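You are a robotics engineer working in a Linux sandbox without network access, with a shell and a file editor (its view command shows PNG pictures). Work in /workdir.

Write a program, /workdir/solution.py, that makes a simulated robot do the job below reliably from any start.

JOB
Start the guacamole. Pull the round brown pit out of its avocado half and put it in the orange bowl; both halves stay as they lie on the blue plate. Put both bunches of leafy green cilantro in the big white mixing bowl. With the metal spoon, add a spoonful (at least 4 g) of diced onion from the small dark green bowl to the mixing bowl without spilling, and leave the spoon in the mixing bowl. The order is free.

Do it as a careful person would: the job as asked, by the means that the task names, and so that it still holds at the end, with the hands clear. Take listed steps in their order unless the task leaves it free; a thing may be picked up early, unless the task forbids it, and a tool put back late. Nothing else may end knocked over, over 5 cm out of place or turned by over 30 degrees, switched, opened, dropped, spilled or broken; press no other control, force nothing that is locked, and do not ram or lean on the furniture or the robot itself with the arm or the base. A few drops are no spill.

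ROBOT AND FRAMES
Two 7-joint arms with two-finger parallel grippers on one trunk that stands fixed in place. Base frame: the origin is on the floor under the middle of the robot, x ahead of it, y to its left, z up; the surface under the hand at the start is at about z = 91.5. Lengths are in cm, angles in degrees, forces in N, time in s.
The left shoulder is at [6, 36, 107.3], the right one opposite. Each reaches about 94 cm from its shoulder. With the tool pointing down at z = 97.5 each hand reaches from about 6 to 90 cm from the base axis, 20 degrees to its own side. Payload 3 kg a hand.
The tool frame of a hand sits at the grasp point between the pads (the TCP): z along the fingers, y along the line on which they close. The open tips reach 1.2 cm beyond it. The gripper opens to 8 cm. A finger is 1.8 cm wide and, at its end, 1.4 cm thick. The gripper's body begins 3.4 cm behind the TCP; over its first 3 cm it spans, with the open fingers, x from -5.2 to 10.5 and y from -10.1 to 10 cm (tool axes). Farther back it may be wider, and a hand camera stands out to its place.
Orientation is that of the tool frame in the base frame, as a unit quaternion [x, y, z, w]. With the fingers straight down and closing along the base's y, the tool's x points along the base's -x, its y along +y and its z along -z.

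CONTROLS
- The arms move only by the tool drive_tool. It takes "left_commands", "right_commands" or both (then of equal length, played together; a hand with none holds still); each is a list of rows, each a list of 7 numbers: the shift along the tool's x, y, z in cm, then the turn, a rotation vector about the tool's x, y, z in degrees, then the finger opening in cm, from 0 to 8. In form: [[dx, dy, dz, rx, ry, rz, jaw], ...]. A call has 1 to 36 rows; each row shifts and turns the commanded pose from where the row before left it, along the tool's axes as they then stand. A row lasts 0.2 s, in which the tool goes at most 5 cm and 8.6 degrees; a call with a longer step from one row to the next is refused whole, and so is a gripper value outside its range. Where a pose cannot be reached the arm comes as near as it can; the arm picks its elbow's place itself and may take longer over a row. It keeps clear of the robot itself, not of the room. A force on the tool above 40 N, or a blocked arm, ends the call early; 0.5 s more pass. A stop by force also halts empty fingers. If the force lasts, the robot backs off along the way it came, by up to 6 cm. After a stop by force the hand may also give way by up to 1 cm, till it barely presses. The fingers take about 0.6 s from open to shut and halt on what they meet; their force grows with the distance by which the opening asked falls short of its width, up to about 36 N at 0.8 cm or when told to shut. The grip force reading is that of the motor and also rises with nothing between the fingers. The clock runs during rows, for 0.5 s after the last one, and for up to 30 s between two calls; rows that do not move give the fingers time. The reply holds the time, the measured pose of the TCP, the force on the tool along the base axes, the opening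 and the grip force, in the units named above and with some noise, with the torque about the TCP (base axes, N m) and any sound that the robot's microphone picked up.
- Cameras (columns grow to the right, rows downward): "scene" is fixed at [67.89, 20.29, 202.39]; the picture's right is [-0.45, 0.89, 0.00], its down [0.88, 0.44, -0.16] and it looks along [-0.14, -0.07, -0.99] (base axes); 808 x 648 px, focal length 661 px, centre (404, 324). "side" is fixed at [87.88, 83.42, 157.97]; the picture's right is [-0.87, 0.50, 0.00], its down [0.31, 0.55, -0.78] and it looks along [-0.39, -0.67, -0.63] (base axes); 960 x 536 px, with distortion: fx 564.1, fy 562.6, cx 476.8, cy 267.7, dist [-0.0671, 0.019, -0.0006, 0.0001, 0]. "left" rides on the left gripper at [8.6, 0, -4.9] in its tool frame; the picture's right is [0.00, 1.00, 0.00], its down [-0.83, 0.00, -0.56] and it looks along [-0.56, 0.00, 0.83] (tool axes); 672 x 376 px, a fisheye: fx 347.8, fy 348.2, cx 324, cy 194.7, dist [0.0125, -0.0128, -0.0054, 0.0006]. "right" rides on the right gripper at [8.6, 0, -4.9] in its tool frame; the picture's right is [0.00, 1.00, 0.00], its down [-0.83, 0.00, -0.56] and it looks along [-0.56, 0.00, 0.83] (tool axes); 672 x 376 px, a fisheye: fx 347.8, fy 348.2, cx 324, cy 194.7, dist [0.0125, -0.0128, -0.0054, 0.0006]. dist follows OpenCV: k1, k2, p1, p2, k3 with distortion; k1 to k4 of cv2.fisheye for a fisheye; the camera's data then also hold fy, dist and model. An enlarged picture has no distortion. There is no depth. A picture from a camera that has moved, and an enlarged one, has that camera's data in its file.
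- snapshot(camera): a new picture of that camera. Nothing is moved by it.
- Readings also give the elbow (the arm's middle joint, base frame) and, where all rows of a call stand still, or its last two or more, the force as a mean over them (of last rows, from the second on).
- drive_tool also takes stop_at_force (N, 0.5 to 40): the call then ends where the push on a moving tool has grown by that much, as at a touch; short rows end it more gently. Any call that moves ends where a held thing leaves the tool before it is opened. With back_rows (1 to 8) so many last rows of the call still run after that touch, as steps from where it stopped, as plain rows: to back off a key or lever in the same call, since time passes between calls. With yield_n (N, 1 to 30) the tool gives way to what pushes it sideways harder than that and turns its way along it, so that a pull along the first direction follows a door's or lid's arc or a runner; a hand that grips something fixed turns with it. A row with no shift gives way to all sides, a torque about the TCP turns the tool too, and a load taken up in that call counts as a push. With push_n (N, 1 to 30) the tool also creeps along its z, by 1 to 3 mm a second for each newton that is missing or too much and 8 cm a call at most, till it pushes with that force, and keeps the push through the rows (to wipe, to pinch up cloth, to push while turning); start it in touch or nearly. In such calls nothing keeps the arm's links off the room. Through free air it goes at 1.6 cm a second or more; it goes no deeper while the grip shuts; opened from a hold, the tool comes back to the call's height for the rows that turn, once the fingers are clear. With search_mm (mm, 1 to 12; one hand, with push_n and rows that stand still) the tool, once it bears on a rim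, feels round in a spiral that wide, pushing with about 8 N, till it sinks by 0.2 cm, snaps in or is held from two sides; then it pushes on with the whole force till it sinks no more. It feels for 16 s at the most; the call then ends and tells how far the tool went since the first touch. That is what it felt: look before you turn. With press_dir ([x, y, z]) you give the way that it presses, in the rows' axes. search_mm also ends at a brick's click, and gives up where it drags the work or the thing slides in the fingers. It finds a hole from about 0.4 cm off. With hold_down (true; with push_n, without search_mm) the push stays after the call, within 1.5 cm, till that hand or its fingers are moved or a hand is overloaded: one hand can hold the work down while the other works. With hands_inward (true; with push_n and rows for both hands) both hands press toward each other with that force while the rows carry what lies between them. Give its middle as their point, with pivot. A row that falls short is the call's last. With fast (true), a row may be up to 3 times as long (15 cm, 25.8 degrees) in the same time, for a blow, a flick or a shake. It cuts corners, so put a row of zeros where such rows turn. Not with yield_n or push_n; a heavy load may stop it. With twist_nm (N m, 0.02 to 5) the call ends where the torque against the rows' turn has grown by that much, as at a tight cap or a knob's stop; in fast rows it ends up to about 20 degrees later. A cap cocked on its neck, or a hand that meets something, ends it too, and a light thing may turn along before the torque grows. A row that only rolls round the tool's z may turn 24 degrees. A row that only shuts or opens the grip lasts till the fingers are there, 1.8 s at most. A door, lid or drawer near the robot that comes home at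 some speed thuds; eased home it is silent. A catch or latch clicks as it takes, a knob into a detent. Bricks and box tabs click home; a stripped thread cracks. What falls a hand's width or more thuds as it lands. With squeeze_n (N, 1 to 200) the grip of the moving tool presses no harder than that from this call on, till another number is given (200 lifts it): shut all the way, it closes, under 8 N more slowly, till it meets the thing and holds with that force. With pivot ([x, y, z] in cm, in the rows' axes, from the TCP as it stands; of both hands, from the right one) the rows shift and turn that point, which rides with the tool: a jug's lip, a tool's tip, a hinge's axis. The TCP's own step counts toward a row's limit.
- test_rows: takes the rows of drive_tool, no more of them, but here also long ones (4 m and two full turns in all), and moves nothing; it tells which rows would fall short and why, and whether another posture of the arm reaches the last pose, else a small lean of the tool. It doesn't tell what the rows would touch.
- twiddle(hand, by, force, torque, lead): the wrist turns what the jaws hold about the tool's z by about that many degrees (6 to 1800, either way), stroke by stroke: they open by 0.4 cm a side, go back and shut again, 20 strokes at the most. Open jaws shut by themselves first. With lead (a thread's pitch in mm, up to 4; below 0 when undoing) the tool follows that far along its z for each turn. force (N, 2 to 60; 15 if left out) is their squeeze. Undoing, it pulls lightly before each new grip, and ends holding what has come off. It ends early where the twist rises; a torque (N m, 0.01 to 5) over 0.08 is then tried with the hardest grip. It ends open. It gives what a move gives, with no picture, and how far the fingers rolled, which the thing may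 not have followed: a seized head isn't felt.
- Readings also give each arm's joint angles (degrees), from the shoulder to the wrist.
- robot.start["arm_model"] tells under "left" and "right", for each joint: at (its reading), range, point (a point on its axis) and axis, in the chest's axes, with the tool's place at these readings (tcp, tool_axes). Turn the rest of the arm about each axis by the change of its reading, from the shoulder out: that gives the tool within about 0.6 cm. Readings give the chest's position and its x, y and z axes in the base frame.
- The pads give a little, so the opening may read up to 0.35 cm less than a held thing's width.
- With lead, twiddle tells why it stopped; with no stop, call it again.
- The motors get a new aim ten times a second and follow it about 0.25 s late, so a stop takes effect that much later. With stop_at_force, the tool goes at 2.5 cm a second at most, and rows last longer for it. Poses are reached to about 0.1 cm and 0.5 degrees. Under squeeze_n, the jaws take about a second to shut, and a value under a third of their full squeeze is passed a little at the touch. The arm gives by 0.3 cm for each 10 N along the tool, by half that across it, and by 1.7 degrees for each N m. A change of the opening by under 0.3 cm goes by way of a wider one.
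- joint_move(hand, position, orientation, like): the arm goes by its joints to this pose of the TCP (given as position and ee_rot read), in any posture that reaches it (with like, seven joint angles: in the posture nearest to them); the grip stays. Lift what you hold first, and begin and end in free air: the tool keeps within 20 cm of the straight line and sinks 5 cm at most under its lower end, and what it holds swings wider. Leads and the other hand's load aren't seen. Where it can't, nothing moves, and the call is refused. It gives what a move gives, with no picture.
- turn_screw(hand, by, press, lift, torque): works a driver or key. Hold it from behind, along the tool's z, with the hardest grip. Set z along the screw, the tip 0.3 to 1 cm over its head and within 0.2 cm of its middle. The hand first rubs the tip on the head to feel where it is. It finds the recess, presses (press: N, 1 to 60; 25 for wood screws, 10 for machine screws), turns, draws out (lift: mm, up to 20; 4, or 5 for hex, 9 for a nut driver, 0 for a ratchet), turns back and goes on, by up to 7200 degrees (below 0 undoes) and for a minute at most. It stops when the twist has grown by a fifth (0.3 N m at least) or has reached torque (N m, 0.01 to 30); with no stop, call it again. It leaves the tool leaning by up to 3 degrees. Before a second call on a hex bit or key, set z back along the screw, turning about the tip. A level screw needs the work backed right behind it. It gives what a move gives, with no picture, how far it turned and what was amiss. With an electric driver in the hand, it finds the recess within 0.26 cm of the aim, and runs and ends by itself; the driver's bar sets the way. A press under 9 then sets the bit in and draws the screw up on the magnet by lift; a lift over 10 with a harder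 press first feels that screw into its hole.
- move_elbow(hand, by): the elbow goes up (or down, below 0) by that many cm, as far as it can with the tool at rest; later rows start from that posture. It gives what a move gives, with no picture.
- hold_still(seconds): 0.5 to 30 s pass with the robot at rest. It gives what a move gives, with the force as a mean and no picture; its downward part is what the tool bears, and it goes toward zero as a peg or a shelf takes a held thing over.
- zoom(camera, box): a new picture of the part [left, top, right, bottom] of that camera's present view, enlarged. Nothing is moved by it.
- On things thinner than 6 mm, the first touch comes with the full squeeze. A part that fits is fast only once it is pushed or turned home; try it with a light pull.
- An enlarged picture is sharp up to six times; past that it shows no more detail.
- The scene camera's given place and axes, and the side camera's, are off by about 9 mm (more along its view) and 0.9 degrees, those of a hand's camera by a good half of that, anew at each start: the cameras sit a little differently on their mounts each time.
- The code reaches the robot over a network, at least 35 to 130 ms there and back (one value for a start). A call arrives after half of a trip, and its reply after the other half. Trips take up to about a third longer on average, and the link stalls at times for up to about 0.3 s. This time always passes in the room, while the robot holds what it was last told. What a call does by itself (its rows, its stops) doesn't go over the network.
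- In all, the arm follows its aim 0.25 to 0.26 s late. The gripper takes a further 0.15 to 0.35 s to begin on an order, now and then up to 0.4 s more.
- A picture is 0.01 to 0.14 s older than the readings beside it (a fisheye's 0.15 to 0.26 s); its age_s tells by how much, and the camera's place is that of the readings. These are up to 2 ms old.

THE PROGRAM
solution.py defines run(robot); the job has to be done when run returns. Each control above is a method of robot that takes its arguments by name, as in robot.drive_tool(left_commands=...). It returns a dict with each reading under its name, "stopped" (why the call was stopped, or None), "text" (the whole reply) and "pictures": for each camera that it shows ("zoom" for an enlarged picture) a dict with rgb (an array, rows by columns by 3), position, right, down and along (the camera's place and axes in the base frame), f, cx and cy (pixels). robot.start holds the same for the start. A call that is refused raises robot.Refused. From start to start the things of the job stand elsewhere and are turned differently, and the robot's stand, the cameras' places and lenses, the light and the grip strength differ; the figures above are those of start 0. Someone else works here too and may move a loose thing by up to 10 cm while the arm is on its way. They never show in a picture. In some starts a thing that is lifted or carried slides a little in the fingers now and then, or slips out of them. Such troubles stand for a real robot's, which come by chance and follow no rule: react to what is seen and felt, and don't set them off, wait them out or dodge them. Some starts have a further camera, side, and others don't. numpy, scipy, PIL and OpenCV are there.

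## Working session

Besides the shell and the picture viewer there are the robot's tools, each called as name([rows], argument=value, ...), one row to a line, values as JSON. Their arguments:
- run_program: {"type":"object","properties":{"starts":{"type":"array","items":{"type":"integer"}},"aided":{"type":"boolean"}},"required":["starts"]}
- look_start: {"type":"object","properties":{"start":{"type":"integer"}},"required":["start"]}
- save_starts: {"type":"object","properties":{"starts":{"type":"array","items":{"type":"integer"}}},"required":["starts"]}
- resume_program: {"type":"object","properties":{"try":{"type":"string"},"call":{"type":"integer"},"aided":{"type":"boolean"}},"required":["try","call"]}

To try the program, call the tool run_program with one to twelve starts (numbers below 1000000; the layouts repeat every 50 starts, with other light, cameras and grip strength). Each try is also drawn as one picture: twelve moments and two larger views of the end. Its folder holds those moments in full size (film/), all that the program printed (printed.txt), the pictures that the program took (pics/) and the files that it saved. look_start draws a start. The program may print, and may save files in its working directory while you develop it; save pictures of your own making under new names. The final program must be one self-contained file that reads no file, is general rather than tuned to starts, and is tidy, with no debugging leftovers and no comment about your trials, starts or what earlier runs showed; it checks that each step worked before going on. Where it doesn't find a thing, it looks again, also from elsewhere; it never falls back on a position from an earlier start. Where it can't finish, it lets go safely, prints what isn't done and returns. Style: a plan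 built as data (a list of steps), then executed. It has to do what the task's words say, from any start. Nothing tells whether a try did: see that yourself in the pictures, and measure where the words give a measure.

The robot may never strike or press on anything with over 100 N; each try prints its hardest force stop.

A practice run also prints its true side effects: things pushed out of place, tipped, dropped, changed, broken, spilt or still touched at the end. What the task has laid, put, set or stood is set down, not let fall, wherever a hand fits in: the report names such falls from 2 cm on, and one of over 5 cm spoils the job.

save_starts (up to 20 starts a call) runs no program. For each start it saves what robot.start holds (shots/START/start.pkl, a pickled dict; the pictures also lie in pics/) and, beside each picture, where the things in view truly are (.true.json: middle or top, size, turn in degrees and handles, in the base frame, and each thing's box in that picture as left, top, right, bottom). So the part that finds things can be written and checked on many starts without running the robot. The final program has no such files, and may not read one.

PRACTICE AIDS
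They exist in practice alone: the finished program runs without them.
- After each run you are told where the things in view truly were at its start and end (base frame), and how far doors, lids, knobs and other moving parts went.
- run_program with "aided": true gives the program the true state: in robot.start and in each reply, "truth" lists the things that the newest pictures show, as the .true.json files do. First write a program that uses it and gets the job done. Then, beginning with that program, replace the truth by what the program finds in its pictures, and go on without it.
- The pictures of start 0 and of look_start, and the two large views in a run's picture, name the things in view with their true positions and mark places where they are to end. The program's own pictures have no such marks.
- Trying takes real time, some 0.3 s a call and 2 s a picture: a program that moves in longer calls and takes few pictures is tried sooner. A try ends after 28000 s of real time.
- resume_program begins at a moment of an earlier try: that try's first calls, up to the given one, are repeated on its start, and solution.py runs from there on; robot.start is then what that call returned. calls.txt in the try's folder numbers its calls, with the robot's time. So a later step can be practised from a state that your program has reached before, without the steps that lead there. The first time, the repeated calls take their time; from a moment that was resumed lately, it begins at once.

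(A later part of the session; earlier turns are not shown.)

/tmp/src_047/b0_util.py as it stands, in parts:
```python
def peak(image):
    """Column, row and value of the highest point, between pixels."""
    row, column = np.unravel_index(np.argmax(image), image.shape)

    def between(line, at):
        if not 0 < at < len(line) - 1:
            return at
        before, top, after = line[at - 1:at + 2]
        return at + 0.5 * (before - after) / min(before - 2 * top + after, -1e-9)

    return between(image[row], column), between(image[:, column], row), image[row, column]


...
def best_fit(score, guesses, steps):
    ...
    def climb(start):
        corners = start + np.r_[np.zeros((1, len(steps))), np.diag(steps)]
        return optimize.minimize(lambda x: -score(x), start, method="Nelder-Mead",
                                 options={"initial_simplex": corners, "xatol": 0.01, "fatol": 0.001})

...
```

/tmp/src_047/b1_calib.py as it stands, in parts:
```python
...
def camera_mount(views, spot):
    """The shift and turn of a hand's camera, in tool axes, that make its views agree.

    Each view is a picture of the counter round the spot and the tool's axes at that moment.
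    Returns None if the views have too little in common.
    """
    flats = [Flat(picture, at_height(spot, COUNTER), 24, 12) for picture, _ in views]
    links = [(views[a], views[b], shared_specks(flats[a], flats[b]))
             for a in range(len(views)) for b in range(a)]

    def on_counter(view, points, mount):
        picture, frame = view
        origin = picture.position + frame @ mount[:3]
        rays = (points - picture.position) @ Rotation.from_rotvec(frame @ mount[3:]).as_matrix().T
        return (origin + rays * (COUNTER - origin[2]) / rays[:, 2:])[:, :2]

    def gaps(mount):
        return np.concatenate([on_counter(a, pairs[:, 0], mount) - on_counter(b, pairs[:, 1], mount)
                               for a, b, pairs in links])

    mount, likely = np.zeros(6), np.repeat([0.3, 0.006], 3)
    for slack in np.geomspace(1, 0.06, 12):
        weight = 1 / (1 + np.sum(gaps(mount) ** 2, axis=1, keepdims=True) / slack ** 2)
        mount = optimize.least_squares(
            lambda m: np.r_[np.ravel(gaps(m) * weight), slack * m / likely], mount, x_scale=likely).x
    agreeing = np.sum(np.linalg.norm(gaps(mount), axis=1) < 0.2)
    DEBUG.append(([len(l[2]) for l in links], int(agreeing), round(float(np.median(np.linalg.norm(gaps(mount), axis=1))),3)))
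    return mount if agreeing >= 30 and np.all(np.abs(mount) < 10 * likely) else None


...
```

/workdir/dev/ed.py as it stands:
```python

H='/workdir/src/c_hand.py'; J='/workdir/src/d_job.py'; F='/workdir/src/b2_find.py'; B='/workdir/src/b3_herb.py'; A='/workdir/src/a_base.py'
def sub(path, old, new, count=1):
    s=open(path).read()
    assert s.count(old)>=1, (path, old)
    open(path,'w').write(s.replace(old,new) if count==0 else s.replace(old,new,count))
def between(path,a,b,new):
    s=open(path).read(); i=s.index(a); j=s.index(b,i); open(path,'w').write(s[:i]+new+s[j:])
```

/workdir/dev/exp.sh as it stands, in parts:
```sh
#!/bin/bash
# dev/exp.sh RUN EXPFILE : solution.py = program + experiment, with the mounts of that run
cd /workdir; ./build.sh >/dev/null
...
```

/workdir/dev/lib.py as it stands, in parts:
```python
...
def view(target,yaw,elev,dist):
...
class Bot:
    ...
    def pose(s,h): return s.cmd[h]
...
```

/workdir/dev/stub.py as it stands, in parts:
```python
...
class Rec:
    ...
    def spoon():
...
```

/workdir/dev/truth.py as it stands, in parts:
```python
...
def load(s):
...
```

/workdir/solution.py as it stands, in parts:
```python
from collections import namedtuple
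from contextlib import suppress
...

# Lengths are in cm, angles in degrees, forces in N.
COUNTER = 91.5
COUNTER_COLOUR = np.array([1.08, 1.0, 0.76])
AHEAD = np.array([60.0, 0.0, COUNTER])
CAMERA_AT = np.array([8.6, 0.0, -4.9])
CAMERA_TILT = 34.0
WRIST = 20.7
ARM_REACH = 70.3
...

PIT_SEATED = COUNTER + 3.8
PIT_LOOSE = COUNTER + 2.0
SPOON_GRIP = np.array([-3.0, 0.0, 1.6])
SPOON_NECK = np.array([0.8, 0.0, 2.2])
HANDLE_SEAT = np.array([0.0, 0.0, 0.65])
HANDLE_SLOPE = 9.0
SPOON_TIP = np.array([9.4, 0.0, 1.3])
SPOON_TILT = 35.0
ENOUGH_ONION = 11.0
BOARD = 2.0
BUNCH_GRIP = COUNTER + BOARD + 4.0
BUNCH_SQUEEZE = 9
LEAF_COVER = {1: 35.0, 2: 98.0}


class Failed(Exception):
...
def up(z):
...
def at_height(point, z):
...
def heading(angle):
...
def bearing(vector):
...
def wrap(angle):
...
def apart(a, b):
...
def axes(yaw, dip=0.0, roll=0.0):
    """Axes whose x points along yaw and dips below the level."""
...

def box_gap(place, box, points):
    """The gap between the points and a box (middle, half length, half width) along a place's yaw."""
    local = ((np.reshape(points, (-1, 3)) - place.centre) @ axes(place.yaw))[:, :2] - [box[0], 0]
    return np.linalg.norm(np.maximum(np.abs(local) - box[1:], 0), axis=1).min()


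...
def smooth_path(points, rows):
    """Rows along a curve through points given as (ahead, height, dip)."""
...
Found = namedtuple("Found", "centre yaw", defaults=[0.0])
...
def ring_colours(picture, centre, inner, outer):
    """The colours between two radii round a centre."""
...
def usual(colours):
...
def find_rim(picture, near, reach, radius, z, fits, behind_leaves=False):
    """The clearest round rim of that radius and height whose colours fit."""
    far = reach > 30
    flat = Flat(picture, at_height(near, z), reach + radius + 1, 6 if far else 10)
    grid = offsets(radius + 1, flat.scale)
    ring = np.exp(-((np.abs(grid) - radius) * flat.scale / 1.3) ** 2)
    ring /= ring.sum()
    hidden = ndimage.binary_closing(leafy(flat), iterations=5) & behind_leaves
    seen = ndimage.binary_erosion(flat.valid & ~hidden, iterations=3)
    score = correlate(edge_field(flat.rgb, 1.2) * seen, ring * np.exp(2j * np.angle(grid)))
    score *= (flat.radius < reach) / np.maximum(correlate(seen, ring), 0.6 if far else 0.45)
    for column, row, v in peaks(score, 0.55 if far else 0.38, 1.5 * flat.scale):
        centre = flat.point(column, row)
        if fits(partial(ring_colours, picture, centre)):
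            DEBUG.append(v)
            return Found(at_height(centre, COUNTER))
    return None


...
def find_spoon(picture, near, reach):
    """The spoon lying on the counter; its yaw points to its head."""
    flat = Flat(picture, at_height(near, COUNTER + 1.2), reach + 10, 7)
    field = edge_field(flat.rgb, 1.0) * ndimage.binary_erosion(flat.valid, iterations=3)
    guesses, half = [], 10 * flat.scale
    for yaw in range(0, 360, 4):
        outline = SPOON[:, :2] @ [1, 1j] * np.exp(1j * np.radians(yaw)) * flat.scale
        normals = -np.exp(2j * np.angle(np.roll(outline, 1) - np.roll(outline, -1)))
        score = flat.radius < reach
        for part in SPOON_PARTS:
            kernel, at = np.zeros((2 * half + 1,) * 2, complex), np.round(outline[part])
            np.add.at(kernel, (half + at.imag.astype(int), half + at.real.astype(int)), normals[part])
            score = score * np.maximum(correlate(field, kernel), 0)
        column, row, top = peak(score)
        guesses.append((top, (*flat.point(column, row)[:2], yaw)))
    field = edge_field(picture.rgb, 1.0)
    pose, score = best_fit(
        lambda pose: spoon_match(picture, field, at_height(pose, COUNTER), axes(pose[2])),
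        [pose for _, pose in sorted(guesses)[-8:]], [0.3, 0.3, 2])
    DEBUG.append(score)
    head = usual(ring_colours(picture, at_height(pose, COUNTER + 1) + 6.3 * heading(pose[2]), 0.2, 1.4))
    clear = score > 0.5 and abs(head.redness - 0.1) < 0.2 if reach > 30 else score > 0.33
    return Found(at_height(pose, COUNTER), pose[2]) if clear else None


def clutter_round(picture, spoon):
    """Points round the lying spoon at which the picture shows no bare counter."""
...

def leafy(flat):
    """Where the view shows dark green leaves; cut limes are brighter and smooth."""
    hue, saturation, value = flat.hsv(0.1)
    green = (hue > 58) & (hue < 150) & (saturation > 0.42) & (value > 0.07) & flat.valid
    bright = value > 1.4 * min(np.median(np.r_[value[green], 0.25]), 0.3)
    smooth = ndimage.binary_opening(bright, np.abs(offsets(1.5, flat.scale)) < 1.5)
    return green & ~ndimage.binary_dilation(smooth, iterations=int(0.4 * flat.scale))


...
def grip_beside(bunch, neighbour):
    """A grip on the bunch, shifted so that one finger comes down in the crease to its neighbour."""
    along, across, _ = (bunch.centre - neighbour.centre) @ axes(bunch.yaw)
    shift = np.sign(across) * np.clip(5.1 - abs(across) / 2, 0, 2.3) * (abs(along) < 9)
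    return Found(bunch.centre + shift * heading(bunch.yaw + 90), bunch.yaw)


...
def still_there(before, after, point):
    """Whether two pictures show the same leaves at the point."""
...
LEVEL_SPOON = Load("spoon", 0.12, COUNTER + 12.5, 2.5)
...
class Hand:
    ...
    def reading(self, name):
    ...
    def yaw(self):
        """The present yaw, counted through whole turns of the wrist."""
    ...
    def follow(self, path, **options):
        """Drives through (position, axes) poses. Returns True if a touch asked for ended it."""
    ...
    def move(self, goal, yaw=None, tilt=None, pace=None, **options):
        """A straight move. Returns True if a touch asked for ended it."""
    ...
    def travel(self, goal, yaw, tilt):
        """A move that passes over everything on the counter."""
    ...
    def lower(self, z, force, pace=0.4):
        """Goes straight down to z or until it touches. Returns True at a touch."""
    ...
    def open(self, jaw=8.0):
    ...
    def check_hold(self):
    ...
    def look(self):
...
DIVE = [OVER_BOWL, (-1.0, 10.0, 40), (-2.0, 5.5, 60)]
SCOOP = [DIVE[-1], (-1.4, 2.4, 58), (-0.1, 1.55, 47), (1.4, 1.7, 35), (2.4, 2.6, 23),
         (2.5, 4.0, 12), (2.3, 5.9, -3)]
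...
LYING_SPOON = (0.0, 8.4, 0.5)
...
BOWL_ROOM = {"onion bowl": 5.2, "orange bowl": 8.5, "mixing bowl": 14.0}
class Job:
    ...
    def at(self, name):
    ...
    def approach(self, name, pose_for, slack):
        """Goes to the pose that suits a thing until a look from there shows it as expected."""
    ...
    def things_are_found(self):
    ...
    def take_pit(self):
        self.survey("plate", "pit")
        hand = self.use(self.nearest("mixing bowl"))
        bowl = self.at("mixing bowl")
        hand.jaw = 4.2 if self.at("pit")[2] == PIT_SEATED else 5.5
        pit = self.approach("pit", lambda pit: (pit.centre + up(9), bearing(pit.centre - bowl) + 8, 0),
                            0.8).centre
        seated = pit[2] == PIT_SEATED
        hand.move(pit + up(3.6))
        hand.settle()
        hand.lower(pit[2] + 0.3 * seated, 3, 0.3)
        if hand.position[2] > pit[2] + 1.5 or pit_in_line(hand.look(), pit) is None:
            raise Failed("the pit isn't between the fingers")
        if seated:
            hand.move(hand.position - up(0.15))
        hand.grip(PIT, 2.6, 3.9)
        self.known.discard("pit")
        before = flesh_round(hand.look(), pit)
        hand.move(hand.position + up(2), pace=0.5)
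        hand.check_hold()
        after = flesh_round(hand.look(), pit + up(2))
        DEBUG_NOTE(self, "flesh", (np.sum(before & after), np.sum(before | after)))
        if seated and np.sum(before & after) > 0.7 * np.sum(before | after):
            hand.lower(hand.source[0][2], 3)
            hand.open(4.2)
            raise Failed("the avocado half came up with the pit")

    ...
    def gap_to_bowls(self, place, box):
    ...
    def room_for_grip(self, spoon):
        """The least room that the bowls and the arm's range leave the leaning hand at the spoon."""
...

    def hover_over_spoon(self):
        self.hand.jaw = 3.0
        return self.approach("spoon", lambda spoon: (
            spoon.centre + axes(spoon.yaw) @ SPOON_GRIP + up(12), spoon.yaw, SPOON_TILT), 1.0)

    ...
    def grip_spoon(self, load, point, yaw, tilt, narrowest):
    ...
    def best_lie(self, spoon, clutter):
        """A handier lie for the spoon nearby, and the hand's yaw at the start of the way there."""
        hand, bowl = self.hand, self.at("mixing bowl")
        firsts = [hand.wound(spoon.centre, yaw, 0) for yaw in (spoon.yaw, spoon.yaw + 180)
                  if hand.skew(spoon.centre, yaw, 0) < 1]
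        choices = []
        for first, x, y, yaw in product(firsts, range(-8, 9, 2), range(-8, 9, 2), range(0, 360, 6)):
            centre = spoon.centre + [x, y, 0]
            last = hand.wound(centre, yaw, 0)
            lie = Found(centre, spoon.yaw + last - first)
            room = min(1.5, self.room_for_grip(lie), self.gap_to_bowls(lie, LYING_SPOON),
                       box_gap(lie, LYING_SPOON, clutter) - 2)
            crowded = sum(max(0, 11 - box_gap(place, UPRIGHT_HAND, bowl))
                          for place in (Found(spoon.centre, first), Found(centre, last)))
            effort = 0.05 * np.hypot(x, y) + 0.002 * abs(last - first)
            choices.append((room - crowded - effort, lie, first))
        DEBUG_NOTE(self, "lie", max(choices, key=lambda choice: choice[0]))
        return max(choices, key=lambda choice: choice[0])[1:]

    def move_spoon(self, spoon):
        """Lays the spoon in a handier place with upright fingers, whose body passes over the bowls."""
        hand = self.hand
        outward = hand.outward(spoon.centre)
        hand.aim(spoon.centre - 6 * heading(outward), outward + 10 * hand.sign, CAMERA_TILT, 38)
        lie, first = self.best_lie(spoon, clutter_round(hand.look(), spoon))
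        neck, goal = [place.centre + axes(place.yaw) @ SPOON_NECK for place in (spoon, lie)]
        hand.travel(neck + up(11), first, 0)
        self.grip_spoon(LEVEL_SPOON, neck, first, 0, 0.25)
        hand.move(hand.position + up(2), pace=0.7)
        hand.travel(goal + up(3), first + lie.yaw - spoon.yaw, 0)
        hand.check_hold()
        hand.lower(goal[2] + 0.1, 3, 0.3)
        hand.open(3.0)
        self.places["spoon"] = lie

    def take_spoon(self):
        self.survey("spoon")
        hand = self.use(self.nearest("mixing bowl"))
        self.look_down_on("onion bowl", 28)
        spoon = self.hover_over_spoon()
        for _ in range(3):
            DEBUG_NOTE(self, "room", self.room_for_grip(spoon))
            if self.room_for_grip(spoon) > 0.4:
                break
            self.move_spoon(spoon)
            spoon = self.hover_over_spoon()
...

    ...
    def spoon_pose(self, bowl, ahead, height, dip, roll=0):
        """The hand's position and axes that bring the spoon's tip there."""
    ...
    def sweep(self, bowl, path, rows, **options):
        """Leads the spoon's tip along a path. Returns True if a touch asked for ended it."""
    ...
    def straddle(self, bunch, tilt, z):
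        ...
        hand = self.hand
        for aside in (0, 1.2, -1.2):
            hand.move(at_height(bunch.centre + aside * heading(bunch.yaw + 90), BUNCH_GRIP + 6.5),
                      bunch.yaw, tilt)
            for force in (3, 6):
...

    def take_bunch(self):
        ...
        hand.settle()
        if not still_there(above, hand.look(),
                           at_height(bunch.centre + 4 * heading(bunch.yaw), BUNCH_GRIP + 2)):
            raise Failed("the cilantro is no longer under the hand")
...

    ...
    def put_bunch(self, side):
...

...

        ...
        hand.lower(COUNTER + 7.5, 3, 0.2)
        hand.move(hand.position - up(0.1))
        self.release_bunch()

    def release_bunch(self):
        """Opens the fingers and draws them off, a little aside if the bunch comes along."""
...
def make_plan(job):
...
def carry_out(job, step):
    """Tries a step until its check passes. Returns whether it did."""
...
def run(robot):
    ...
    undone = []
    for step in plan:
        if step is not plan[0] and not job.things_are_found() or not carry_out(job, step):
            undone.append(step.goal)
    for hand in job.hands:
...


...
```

```bash
cd /workdir && python3 - <<'E'
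exec(open('dev/ed.py').read())
sub(J,'''        hand.move(hand.position - up(0.1))
        self.release_bunch()''','''        for _ in range(3):
            hand.move(hand.position - up(0.1))
            if hand.reading("force")[2] > 1.2:
                break
        self.release_bunch()''')
sub(J,'for aside in (0, 1.2, -1.2):','for aside in (0, 0.6, -0.6, 1.3, -1.3):')
sub(J,'''    def hover_over_spoon(self):''','''    def room_to_lie(self, spoon, clutter):
        return min(self.gap_to_bowls(spoon, LYING_SPOON), box_gap(spoon, LYING_SPOON, clutter) - 2)

    def hover_over_spoon(self):''')
sub(J,'''            room = min(1.5, self.room_for_grip(lie), self.gap_to_bowls(lie, LYING_SPOON),
                       box_gap(lie, LYING_SPOON, clutter) - 2)
''','''            room = min(1.5, self.room_for_grip(lie), self.room_to_lie(lie, clutter))
''')
between(J,'        lie, first = self.best_lie(spoon, clutter_round(hand.look(), spoon))','        hand.check_hold()\n        hand.lower(goal[2] + 0.1','''        clutter = clutter_round(hand.look(), spoon)
        lie, first = self.best_lie(spoon, clutter)
        shift, turn = lie.centre - spoon.centre, lie.yaw - spoon.yaw
        way = [Found(spoon.centre + shift * f, spoon.yaw + turn * f) for f in np.linspace(0, 1, 15)]
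        carry = hand.move if all(self.room_to_lie(on, clutter) > -1 for on in way) else hand.travel
        neck, goal = [place.centre + axes(place.yaw) @ SPOON_NECK for place in (spoon, lie)]
        hand.travel(neck + up(11), first, 0)
        self.grip_spoon(LEVEL_SPOON, neck, first, 0, 0.25)
        hand.move(neck + up(2), pace=0.7)
        carry(goal + up(2), first + turn, 0)
''')
sub(A,'from collections import namedtuple','''"""Starts the guacamole: the pit, a spoonful of onion with the spoon, and two bunches of cilantro.

The fixed camera finds things roughly; a hand's camera, calibrated against the counter, finds
each one exactly just before it is touched. The plan is the list of steps in make_plan.
"""
from collections import namedtuple''')
E
cat > build.sh <<'E'
#!/bin/bash
cd /workdir
python3 - "$1" <<'P'
import sys,re
parts=[open(f'src/{n}.py').read().strip('\n') for n in 'a_base b0_util b1_calib b2_find b3_herb c_hand d_job'.split()]
s='\n\n\n'.join(parts)+'\n'
if sys.argv[1]=='final':
    s=''.join(l for l in s.splitlines(True) if 'DEBUG' not in l).replace('column, row, v in','column, row, _ in')
else: s+=open('dev/tail.py').read()
open('solution.py','w').write(s)
P
python3 -c "import ast;ast.parse(open('solution.py').read())" && wc -l solution.py
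E
./build.sh final; awk 'length>100{print FILENAME": "FNR": "length": "$0}' solution.py | cut -c12-; python3 -m pyflakes solution.py 2>&1 | head; python3 - <<'E'
import ast,re
s=open('/workdir/solution.py').read(); t=ast.parse(s)
names=set()
for n in ast.walk(t):
    if isinstance(n,(ast.FunctionDef,ast.ClassDef)): names.add(n.name)
    if isinstance(n,ast.Name) and isinstance(n.ctx,ast.Store): names.add(n.id)
    if isinstance(n,ast.alias): names.add(n.asname or n.name)
    if isinstance(n,ast.Attribute) and isinstance(n.ctx,ast.Store): names.add(n.attr)
print([n for n in names if len(re.findall(r'\b'+re.escape(n)+r'\b',s))<2])
E
```

```text
1417 solution.py
: 83: 101:     """The gap between the points and a box (middle, half length, half width) along a place's yaw."""
: 205: 101:                                  options={"initial_simplex": corners, "xatol": 0.01, "fatol": 0.001})
: 261: 101:             lambda m: np.r_[np.ravel(gaps(m) * weight), slack * m / likely], mount, x_scale=likely).x
: 339: 101:         return inside.value > 0.35 and inside.saturation < 0.6 and -0.05 < inside.redness < lip - 0.1
: 431: 102:             np.add.at(kernel, (half + at.imag.astype(int), half + at.real.astype(int)), normals[part])
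: 439: 104:     head = usual(ring_colours(picture, at_height(pose, COUNTER + 1) + 6.3 * heading(pose[2]), 0.2, 1.4))
: 470: 101:     seats = product(np.arange(-2.5, 3.1, 0.25), range(-15, 46, 3), (-0.1, 0, 0.1), range(-15, 16, 5))
: 563: 102:         grips = [Found(pair.centre + side * heading(pair.yaw + 90), pair.yaw) for side in (-5.1, 5.1)]
: 587: 109:     old, new = [image[height // 5 - edge:4 * height // 5 + edge, 2 * width // 5 - edge:3 * width // 5 + edge]
: 656: 101:         return self.load.lane + self.load.length * np.sin(np.radians(max(SPOON_TILT - self.tilt, 0)))
: 696: 108:             steps += [(position + (goal - position) * f, frame @ Rotation.from_rotvec(turn * f).as_matrix())
: 755: 101:                 self.reply = self.robot.move_elbow(hand=self.side, by=float(0.97 * highest - out[2]))
: 867: 112: POUR = [CARRY, (2.4, 12.0, 0), (2.0, 8.0, 18), (1.2, 5.0, 31), (0.3, 3.2, 42), (-0.7, 3.0, 55), (-1.5, 3.5, 64)]
: 962: 107:                 if apart(seen.centre, expected.centre) < slack and abs(wrap(seen.yaw - expected.yaw)) < 12:
: 1009: 103:         pit = self.approach("pit", lambda pit: (pit.centre + up(9), bearing(pit.centre - bowl) + 8, 0),
: 1050: 101:         return min(box_gap(place, box, self.at(name)) - radius for name, radius in BOWL_ROOM.items())
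: 1069: 101:         """Lowers the fingers to the point or until they touch. Returns how far above it they end."""
: 1088: 106:         height = self.descend_on_spoon(spoon.centre + axes(spoon.yaw) @ SPOON_GRIP, spoon.yaw, SPOON_TILT)
: 1111: 103:         """Lays the spoon in a handier place with upright fingers, whose body passes over the bowls."""
: 1142: 109:         self.grip_spoon(BARE_SPOON, spoon.centre + axes(spoon.yaw) @ SPOON_GRIP, spoon.yaw, SPOON_TILT, 0.55)
: 1179: 101:         return self.hand.follow([self.spoon_pose(bowl, *point) for point in smooth_path(path, rows)],
: 1183: 107:         """Holds the spoon at a stand over a bowl, or beside it for a free view; gives the bowl's place."""
: 1205: 103:         """Takes a spoonful and shakes off, over the bowl, what lies loose. False if it is hindered."""
: 1208: 103:         if self.sweep(bowl, DIVE, 10, stop_at_force=6) or self.sweep(bowl, SCOOP, 28, stop_at_force=6):
: 1265: 104:         """Brings the open fingers down on both sides of a bunch, a little aside if one lands on top."""
python3.13: No module named pyflakes
[]
```

```bash
cd /workdir && python3 - <<'E'
exec(open('dev/ed.py').read())
U='/workdir/src/b0_util.py'; C='/workdir/src/b1_calib.py'
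sub(A,'''"""The gap between the points and a box (middle, half length, half width) along a place's yaw."""''','''"""The gap between points and a box (middle, half length, half width) along a place's yaw."""''')
sub(A,'''def box_gap(''','''def point_on(place, offset):
    return place.centre + axes(place.yaw) @ offset


def box_gap(''')
sub(U,'''        return optimize.minimize(lambda x: -score(x), start, method="Nelder-Mead",
                                 options={"initial_simplex": corners, "xatol": 0.01, "fatol": 0.001})''','''        options = {"initial_simplex": corners, "xatol": 0.01, "fatol": 0.001}
        return optimize.minimize(lambda x: -score(x), start, method="Nelder-Mead", options=options)''')
sub(U,'def peak(image):','''def peak(image):''')
sub(C,'''        mount = optimize.least_squares(
            lambda m: np.r_[np.ravel(gaps(m) * weight), slack * m / likely], mount, x_scale=likely).x''','''        mount = optimize.least_squares(
            lambda m: np.r_[np.ravel(gaps(m) * weight), slack * m / likely], mount, x_scale=likely
        ).x''')
sub(F,'''        return inside.value > 0.35 and inside.saturation < 0.6 and -0.05 < inside.redness < lip - 0.1''','''        return (inside.value > 0.35 and inside.saturation < 0.6
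                and -0.05 < inside.redness < lip - 0.1)''')
sub(F,'''            kernel, at = np.zeros((2 * half + 1,) * 2, complex), np.round(outline[part])
            np.add.at(kernel, (half + at.imag.astype(int), half + at.real.astype(int)), normals[part])''','''            kernel, at = np.zeros((2 * half + 1,) * 2, complex), np.round(outline[part])
            cells = half + at.imag.astype(int), half + at.real.astype(int)
            np.add.at(kernel, cells, normals[part])''')
sub(F,'''    head = usual(ring_colours(picture, at_height(pose, COUNTER + 1) + 6.3 * heading(pose[2]), 0.2, 1.4))
    clear = score > 0.5 and abs(head.redness - 0.1) < 0.2 if reach > 30 else score > 0.33
    return Found(at_height(pose, COUNTER), pose[2]) if clear else None''','''    spoon = Found(at_height(pose, COUNTER), pose[2])
    head = usual(ring_colours(picture, point_on(spoon, [6.3, 0, 1]), 0.2, 1.4))
    clear = score > 0.5 and abs(head.redness - 0.1) < 0.2 if reach > 30 else score > 0.33
    return spoon if clear else None''')
sub(F,'''    seats = product(np.arange(-2.5, 3.1, 0.25), range(-15, 46, 3), (-0.1, 0, 0.1), range(-15, 16, 5))''','''    seats = product(np.arange(-2.5, 3.1, 0.25), range(-15, 46, 3), (-0.1, 0, 0.1),
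                    range(-15, 16, 5))''')
sub(B,'''        grips = [Found(pair.centre + side * heading(pair.yaw + 90), pair.yaw) for side in (-5.1, 5.1)]''','''        grips = [Found(point_on(pair, [0, side, 0]), pair.yaw) for side in (-5.1, 5.1)]''')
sub(B,'''    return Found(bunch.centre + shift * heading(bunch.yaw + 90), bunch.yaw)''','''    return Found(point_on(bunch, [0, shift, 0]), bunch.yaw)''')
sub(B,'''    old, new = [image[height // 5 - edge:4 * height // 5 + edge, 2 * width // 5 - edge:3 * width // 5 + edge]
                for image, edge in ((old, 0), (new, 8))]''','''    top, bottom, left, right = height // 5, 4 * height // 5, 2 * width // 5, 3 * width // 5
    old, new = old[top:bottom, left:right], new[top - 8:bottom + 8, left - 8:right + 8]''')
sub(B,'def leafy(flat):','def leafy(flat):')
sub(H,'''        return self.load.lane + self.load.length * np.sin(np.radians(max(SPOON_TILT - self.tilt, 0)))''','''        dip = max(SPOON_TILT - self.tilt, 0)
        return self.load.lane + self.load.length * np.sin(np.radians(dip))''')
sub(H,'''            steps += [(position + (goal - position) * f, frame @ Rotation.from_rotvec(turn * f).as_matrix())''','''            steps += [(position + (goal - position) * f,
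                       frame @ Rotation.from_rotvec(turn * f).as_matrix())''')
sub(H,'''                self.reply = self.robot.move_elbow(hand=self.side, by=float(0.97 * highest - out[2]))''','''                self.reply = self.robot.move_elbow(hand=self.side,
                                                   by=float(0.97 * highest - out[2]))''')
sub(J,'''(0.3, 3.2, 42), (-0.7, 3.0, 55), (-1.5, 3.5, 64)]''','''(0.3, 3.2, 42), (-0.7, 3.0, 55),
        (-1.5, 3.5, 64)]''')
sub(J,'''                if apart(seen.centre, expected.centre) < slack and abs(wrap(seen.yaw - expected.yaw)) < 12:''','''                turned = abs(wrap(seen.yaw - expected.yaw))
                if apart(seen.centre, expected.centre) < slack and turned < 12:''')
sub(J,'''        pit = self.approach("pit", lambda pit: (pit.centre + up(9), bearing(pit.centre - bowl) + 8, 0),
                            0.8).centre''','''        pit = self.approach("pit", lambda pit: (
            pit.centre + up(9), bearing(pit.centre - bowl) + 8, 0), 0.8).centre''')
sub(J,'''        return min(box_gap(place, box, self.at(name)) - radius for name, radius in BOWL_ROOM.items())''','''        return min(box_gap(place, box, self.at(name)) - room for name, room in BOWL_ROOM.items())''')
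sub(J,'''"""Lowers the fingers to the point or until they touch. Returns how far above it they end."""''','''"""Lowers the fingers to the point or to a touch. Returns how far above it they end."""''')
sub(J,'spoon.centre + axes(spoon.yaw) @ SPOON_GRIP','point_on(spoon, SPOON_GRIP)',0)
sub(J,'[place.centre + axes(place.yaw) @ SPOON_NECK for place in (spoon, lie)]','point_on(spoon, SPOON_NECK), point_on(lie, SPOON_NECK)')
sub(J,'''"""Lays the spoon in a handier place with upright fingers, whose body passes over the bowls."""''','''"""Lays the spoon in a handier place with an upright hand, which clears the small bowls."""''')
sub(J,'''        return self.hand.follow([self.spoon_pose(bowl, *point) for point in smooth_path(path, rows)],
                                **options)''','''        poses = [self.spoon_pose(bowl, *point) for point in smooth_path(path, rows)]
        return self.hand.follow(poses, **options)''')
sub(J,'''"""Holds the spoon at a stand over a bowl, or beside it for a free view; gives the bowl's place."""''','''"""Holds the spoon over a bowl, or beside it for a free view. Returns the bowl's place."""''')
sub(J,'''"""Takes a spoonful and shakes off, over the bowl, what lies loose. False if it is hindered."""''','''"""Takes a spoonful and shakes what lies loose back into the bowl. False if hindered."""''')
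sub(J,'''        if self.sweep(bowl, DIVE, 10, stop_at_force=6) or self.sweep(bowl, SCOOP, 28, stop_at_force=6):''','''        if (self.sweep(bowl, DIVE, 10, stop_at_force=6)
                or self.sweep(bowl, SCOOP, 28, stop_at_force=6)):''')
sub(J,'''"""Brings the open fingers down on both sides of a bunch, a little aside if one lands on top."""''','''"""Brings the open fingers down beside a bunch, a little aside if one lands on top."""''')
sub(J,'''at_height(bunch.centre + aside * heading(bunch.yaw + 90), BUNCH_GRIP + 6.5),
                      bunch.yaw, tilt)''','''at_height(point_on(bunch, [0, aside, 0]), BUNCH_GRIP + 6.5), bunch.yaw, tilt)''')
sub(J,'''        if not still_there(above, hand.look(),
                           at_height(bunch.centre + 4 * heading(bunch.yaw), BUNCH_GRIP + 2)):''','''        leaves = at_height(point_on(bunch, [4, 0, 0]), BUNCH_GRIP + 2)
        if not still_there(above, hand.look(), leaves):''')
sub(J,'''        if step is not plan[0] and not job.things_are_found() or not carry_out(job, step):
            undone.append(step.goal)''','''        possible = step is plan[0] or job.things_are_found()
        if not (possible and carry_out(job, step)):
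            undone.append(step.goal)''')
sub(A,'''# Lengths are in cm, angles in degrees, forces in N.
COUNTER = 91.5
COUNTER_COLOUR = np.array([1.08, 1.0, 0.76])
AHEAD = np.array([60.0, 0.0, COUNTER])
CAMERA_AT''','''# Lengths are in cm, angles in degrees, forces in N.
COUNTER = 91.5
COUNTER_COLOUR = np.array([1.08, 1.0, 0.76])
AHEAD = np.array([60.0, 0.0, COUNTER])

# The hand and the arm.
CAMERA_AT''')
sub(A,'''
PIT_SEATED = COUNTER + 3.8
PIT_LOOSE = COUNTER + 2.0
SPOON_GRIP = np.array([-3.0, 0.0, 1.6])
SPOON_NECK = np.array([0.8, 0.0, 2.2])
HANDLE_SEAT = np.array([0.0, 0.0, 0.65])
HANDLE_SLOPE = 9.0
SPOON_TIP = np.array([9.4, 0.0, 1.3])
SPOON_TILT = 35.0
ENOUGH_ONION = 11.0
BOARD = 2.0
BUNCH_GRIP = COUNTER + BOARD + 4.0
BUNCH_SQUEEZE = 9
LEAF_COVER = {1: 35.0, 2: 98.0}
''','''
# The height of the pit's middle in its avocado half, and when it lies loose.
PIT_SEATED = COUNTER + 3.8
PIT_LOOSE = COUNTER + 2.0

# Points of the lying spoon as (along it from its middle, across it, over the counter).
SPOON_GRIP = np.array([-3.0, 0.0, 1.6])
SPOON_NECK = np.array([0.8, 0.0, 2.2])
SPOON_TIP = np.array([9.4, 0.0, 1.3])
HANDLE_SEAT = np.array([0.0, 0.0, 0.65])  # from the handle up to the TCP
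HANDLE_SLOPE = 9.0
SPOON_TILT = 35.0  # the hand's lean when the spoon is level
ENOUGH_ONION = 11.0  # square cm of dice on the bowl's floor; 4 g cover about 7.5

BOARD = 2.0  # the cutting board's thickness
BUNCH_GRIP = COUNTER + BOARD + 4.0
BUNCH_SQUEEZE = 9
LEAF_COVER = {1: 35.0, 2: 98.0}  # the least square cm that so many bunches cover in the bowl
''')
s=open(U).read()
if '# -----' not in s.split('def peak')[0]: print('util has no header (belongs to pictures)')
s=open(B).read(); print(repr(s[:40]))
E
./build.sh final; awk 'length>100{print FNR": "length": "$0}' solution.py; grep -n '^# ---' solution.py; grep -n -i 'debug\|start[0-9]\|pickle\|open(' solution.py | grep -v 'hand.open(\|self.open(\|def open('; sed -n '/^    def best_lie/,/^    def choose_course/p' solution.py
```

```text
util has no header (belongs to pictures)
'\n\ndef onion_area(picture, bowl):\n    """'
1438 solution.py
52:# ---------------------------------------------------------------- geometry
113:# ---------------------------------------------------------------- pictures
221:# ---------------------------------------------------------------- camera mounts
286:# ---------------------------------------------------------------- finding things
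614:# ---------------------------------------------------------------- hands
874:# ---------------------------------------------------------------- the job
1387:# ---------------------------------------------------------------- the plan
    def best_lie(self, spoon, clutter):
        """A handier lie for the spoon nearby, and the hand's yaw at the start of the way there."""
        hand, bowl = self.hand, self.at("mixing bowl")
        firsts = [hand.wound(spoon.centre, yaw, 0) for yaw in (spoon.yaw, spoon.yaw + 180)
                  if hand.skew(spoon.centre, yaw, 0) < 1]
        choices = []
        for first, x, y, yaw in product(firsts, range(-8, 9, 2), range(-8, 9, 2), range(0, 360, 6)):
            centre = spoon.centre + [x, y, 0]
            last = hand.wound(centre, yaw, 0)
            lie = Found(centre, spoon.yaw + last - first)
            room = min(1.5, self.room_for_grip(lie), self.room_to_lie(lie, clutter))
            crowded = sum(max(0, 11 - box_gap(place, UPRIGHT_HAND, bowl))
                          for place in (Found(spoon.centre, first), Found(centre, last)))
            effort = 0.05 * np.hypot(x, y) + 0.002 * abs(last - first)
            choices.append((room - crowded - effort, lie, first))
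        return max(choices, key=lambda choice: choice[0])[1:]

    def move_spoon(self, spoon):
        """Lays the spoon in a handier place with an upright hand, which clears the small bowls."""
        hand = self.hand
        outward = hand.outward(spoon.centre)
        hand.aim(spoon.centre - 6 * heading(outward), outward + 10 * hand.sign, CAMERA_TILT, 38)
        clutter = clutter_round(hand.look(), spoon)
        lie, first = self.best_lie(spoon, clutter)
        shift, turn = lie.centre - spoon.centre, lie.yaw - spoon.yaw
        way = [Found(spoon.centre + shift * f, spoon.yaw + turn * f) for f in np.linspace(0, 1, 15)]
        carry = hand.move if all(self.room_to_lie(on, clutter) > -1 for on in way) else hand.travel
        neck, goal = point_on(spoon, SPOON_NECK), point_on(lie, SPOON_NECK)
        hand.travel(neck + up(11), first, 0)
        self.grip_spoon(LEVEL_SPOON, neck, first, 0, 0.25)
        hand.move(neck + up(2), pace=0.7)
        carry(goal + up(2), first + turn, 0)
        hand.check_hold()
        hand.lower(goal[2] + 0.1, 3, 0.3)
        hand.open(3.0)
        self.places["spoon"] = lie

    def take_spoon(self):
        self.survey("spoon")
        hand = self.use(self.nearest("mixing bowl"))
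        self.look_down_on("onion bowl", 28)
        spoon = self.hover_over_spoon()
        for _ in range(3):
            if self.room_for_grip(spoon) > 0.4:
                break
            self.move_spoon(spoon)
            spoon = self.hover_over_spoon()
        self.level_spoon(spoon)
        spoon = self.hover_over_spoon()
        self.grip_spoon(BARE_SPOON, point_on(spoon, SPOON_GRIP), spoon.yaw, SPOON_TILT, 0.55)
        self.choose_course()
        self.known.discard("spoon")
        self.seat = Seat()
        hand.move(hand.position + up(3), pace=1)

    def choose_course(self):
```

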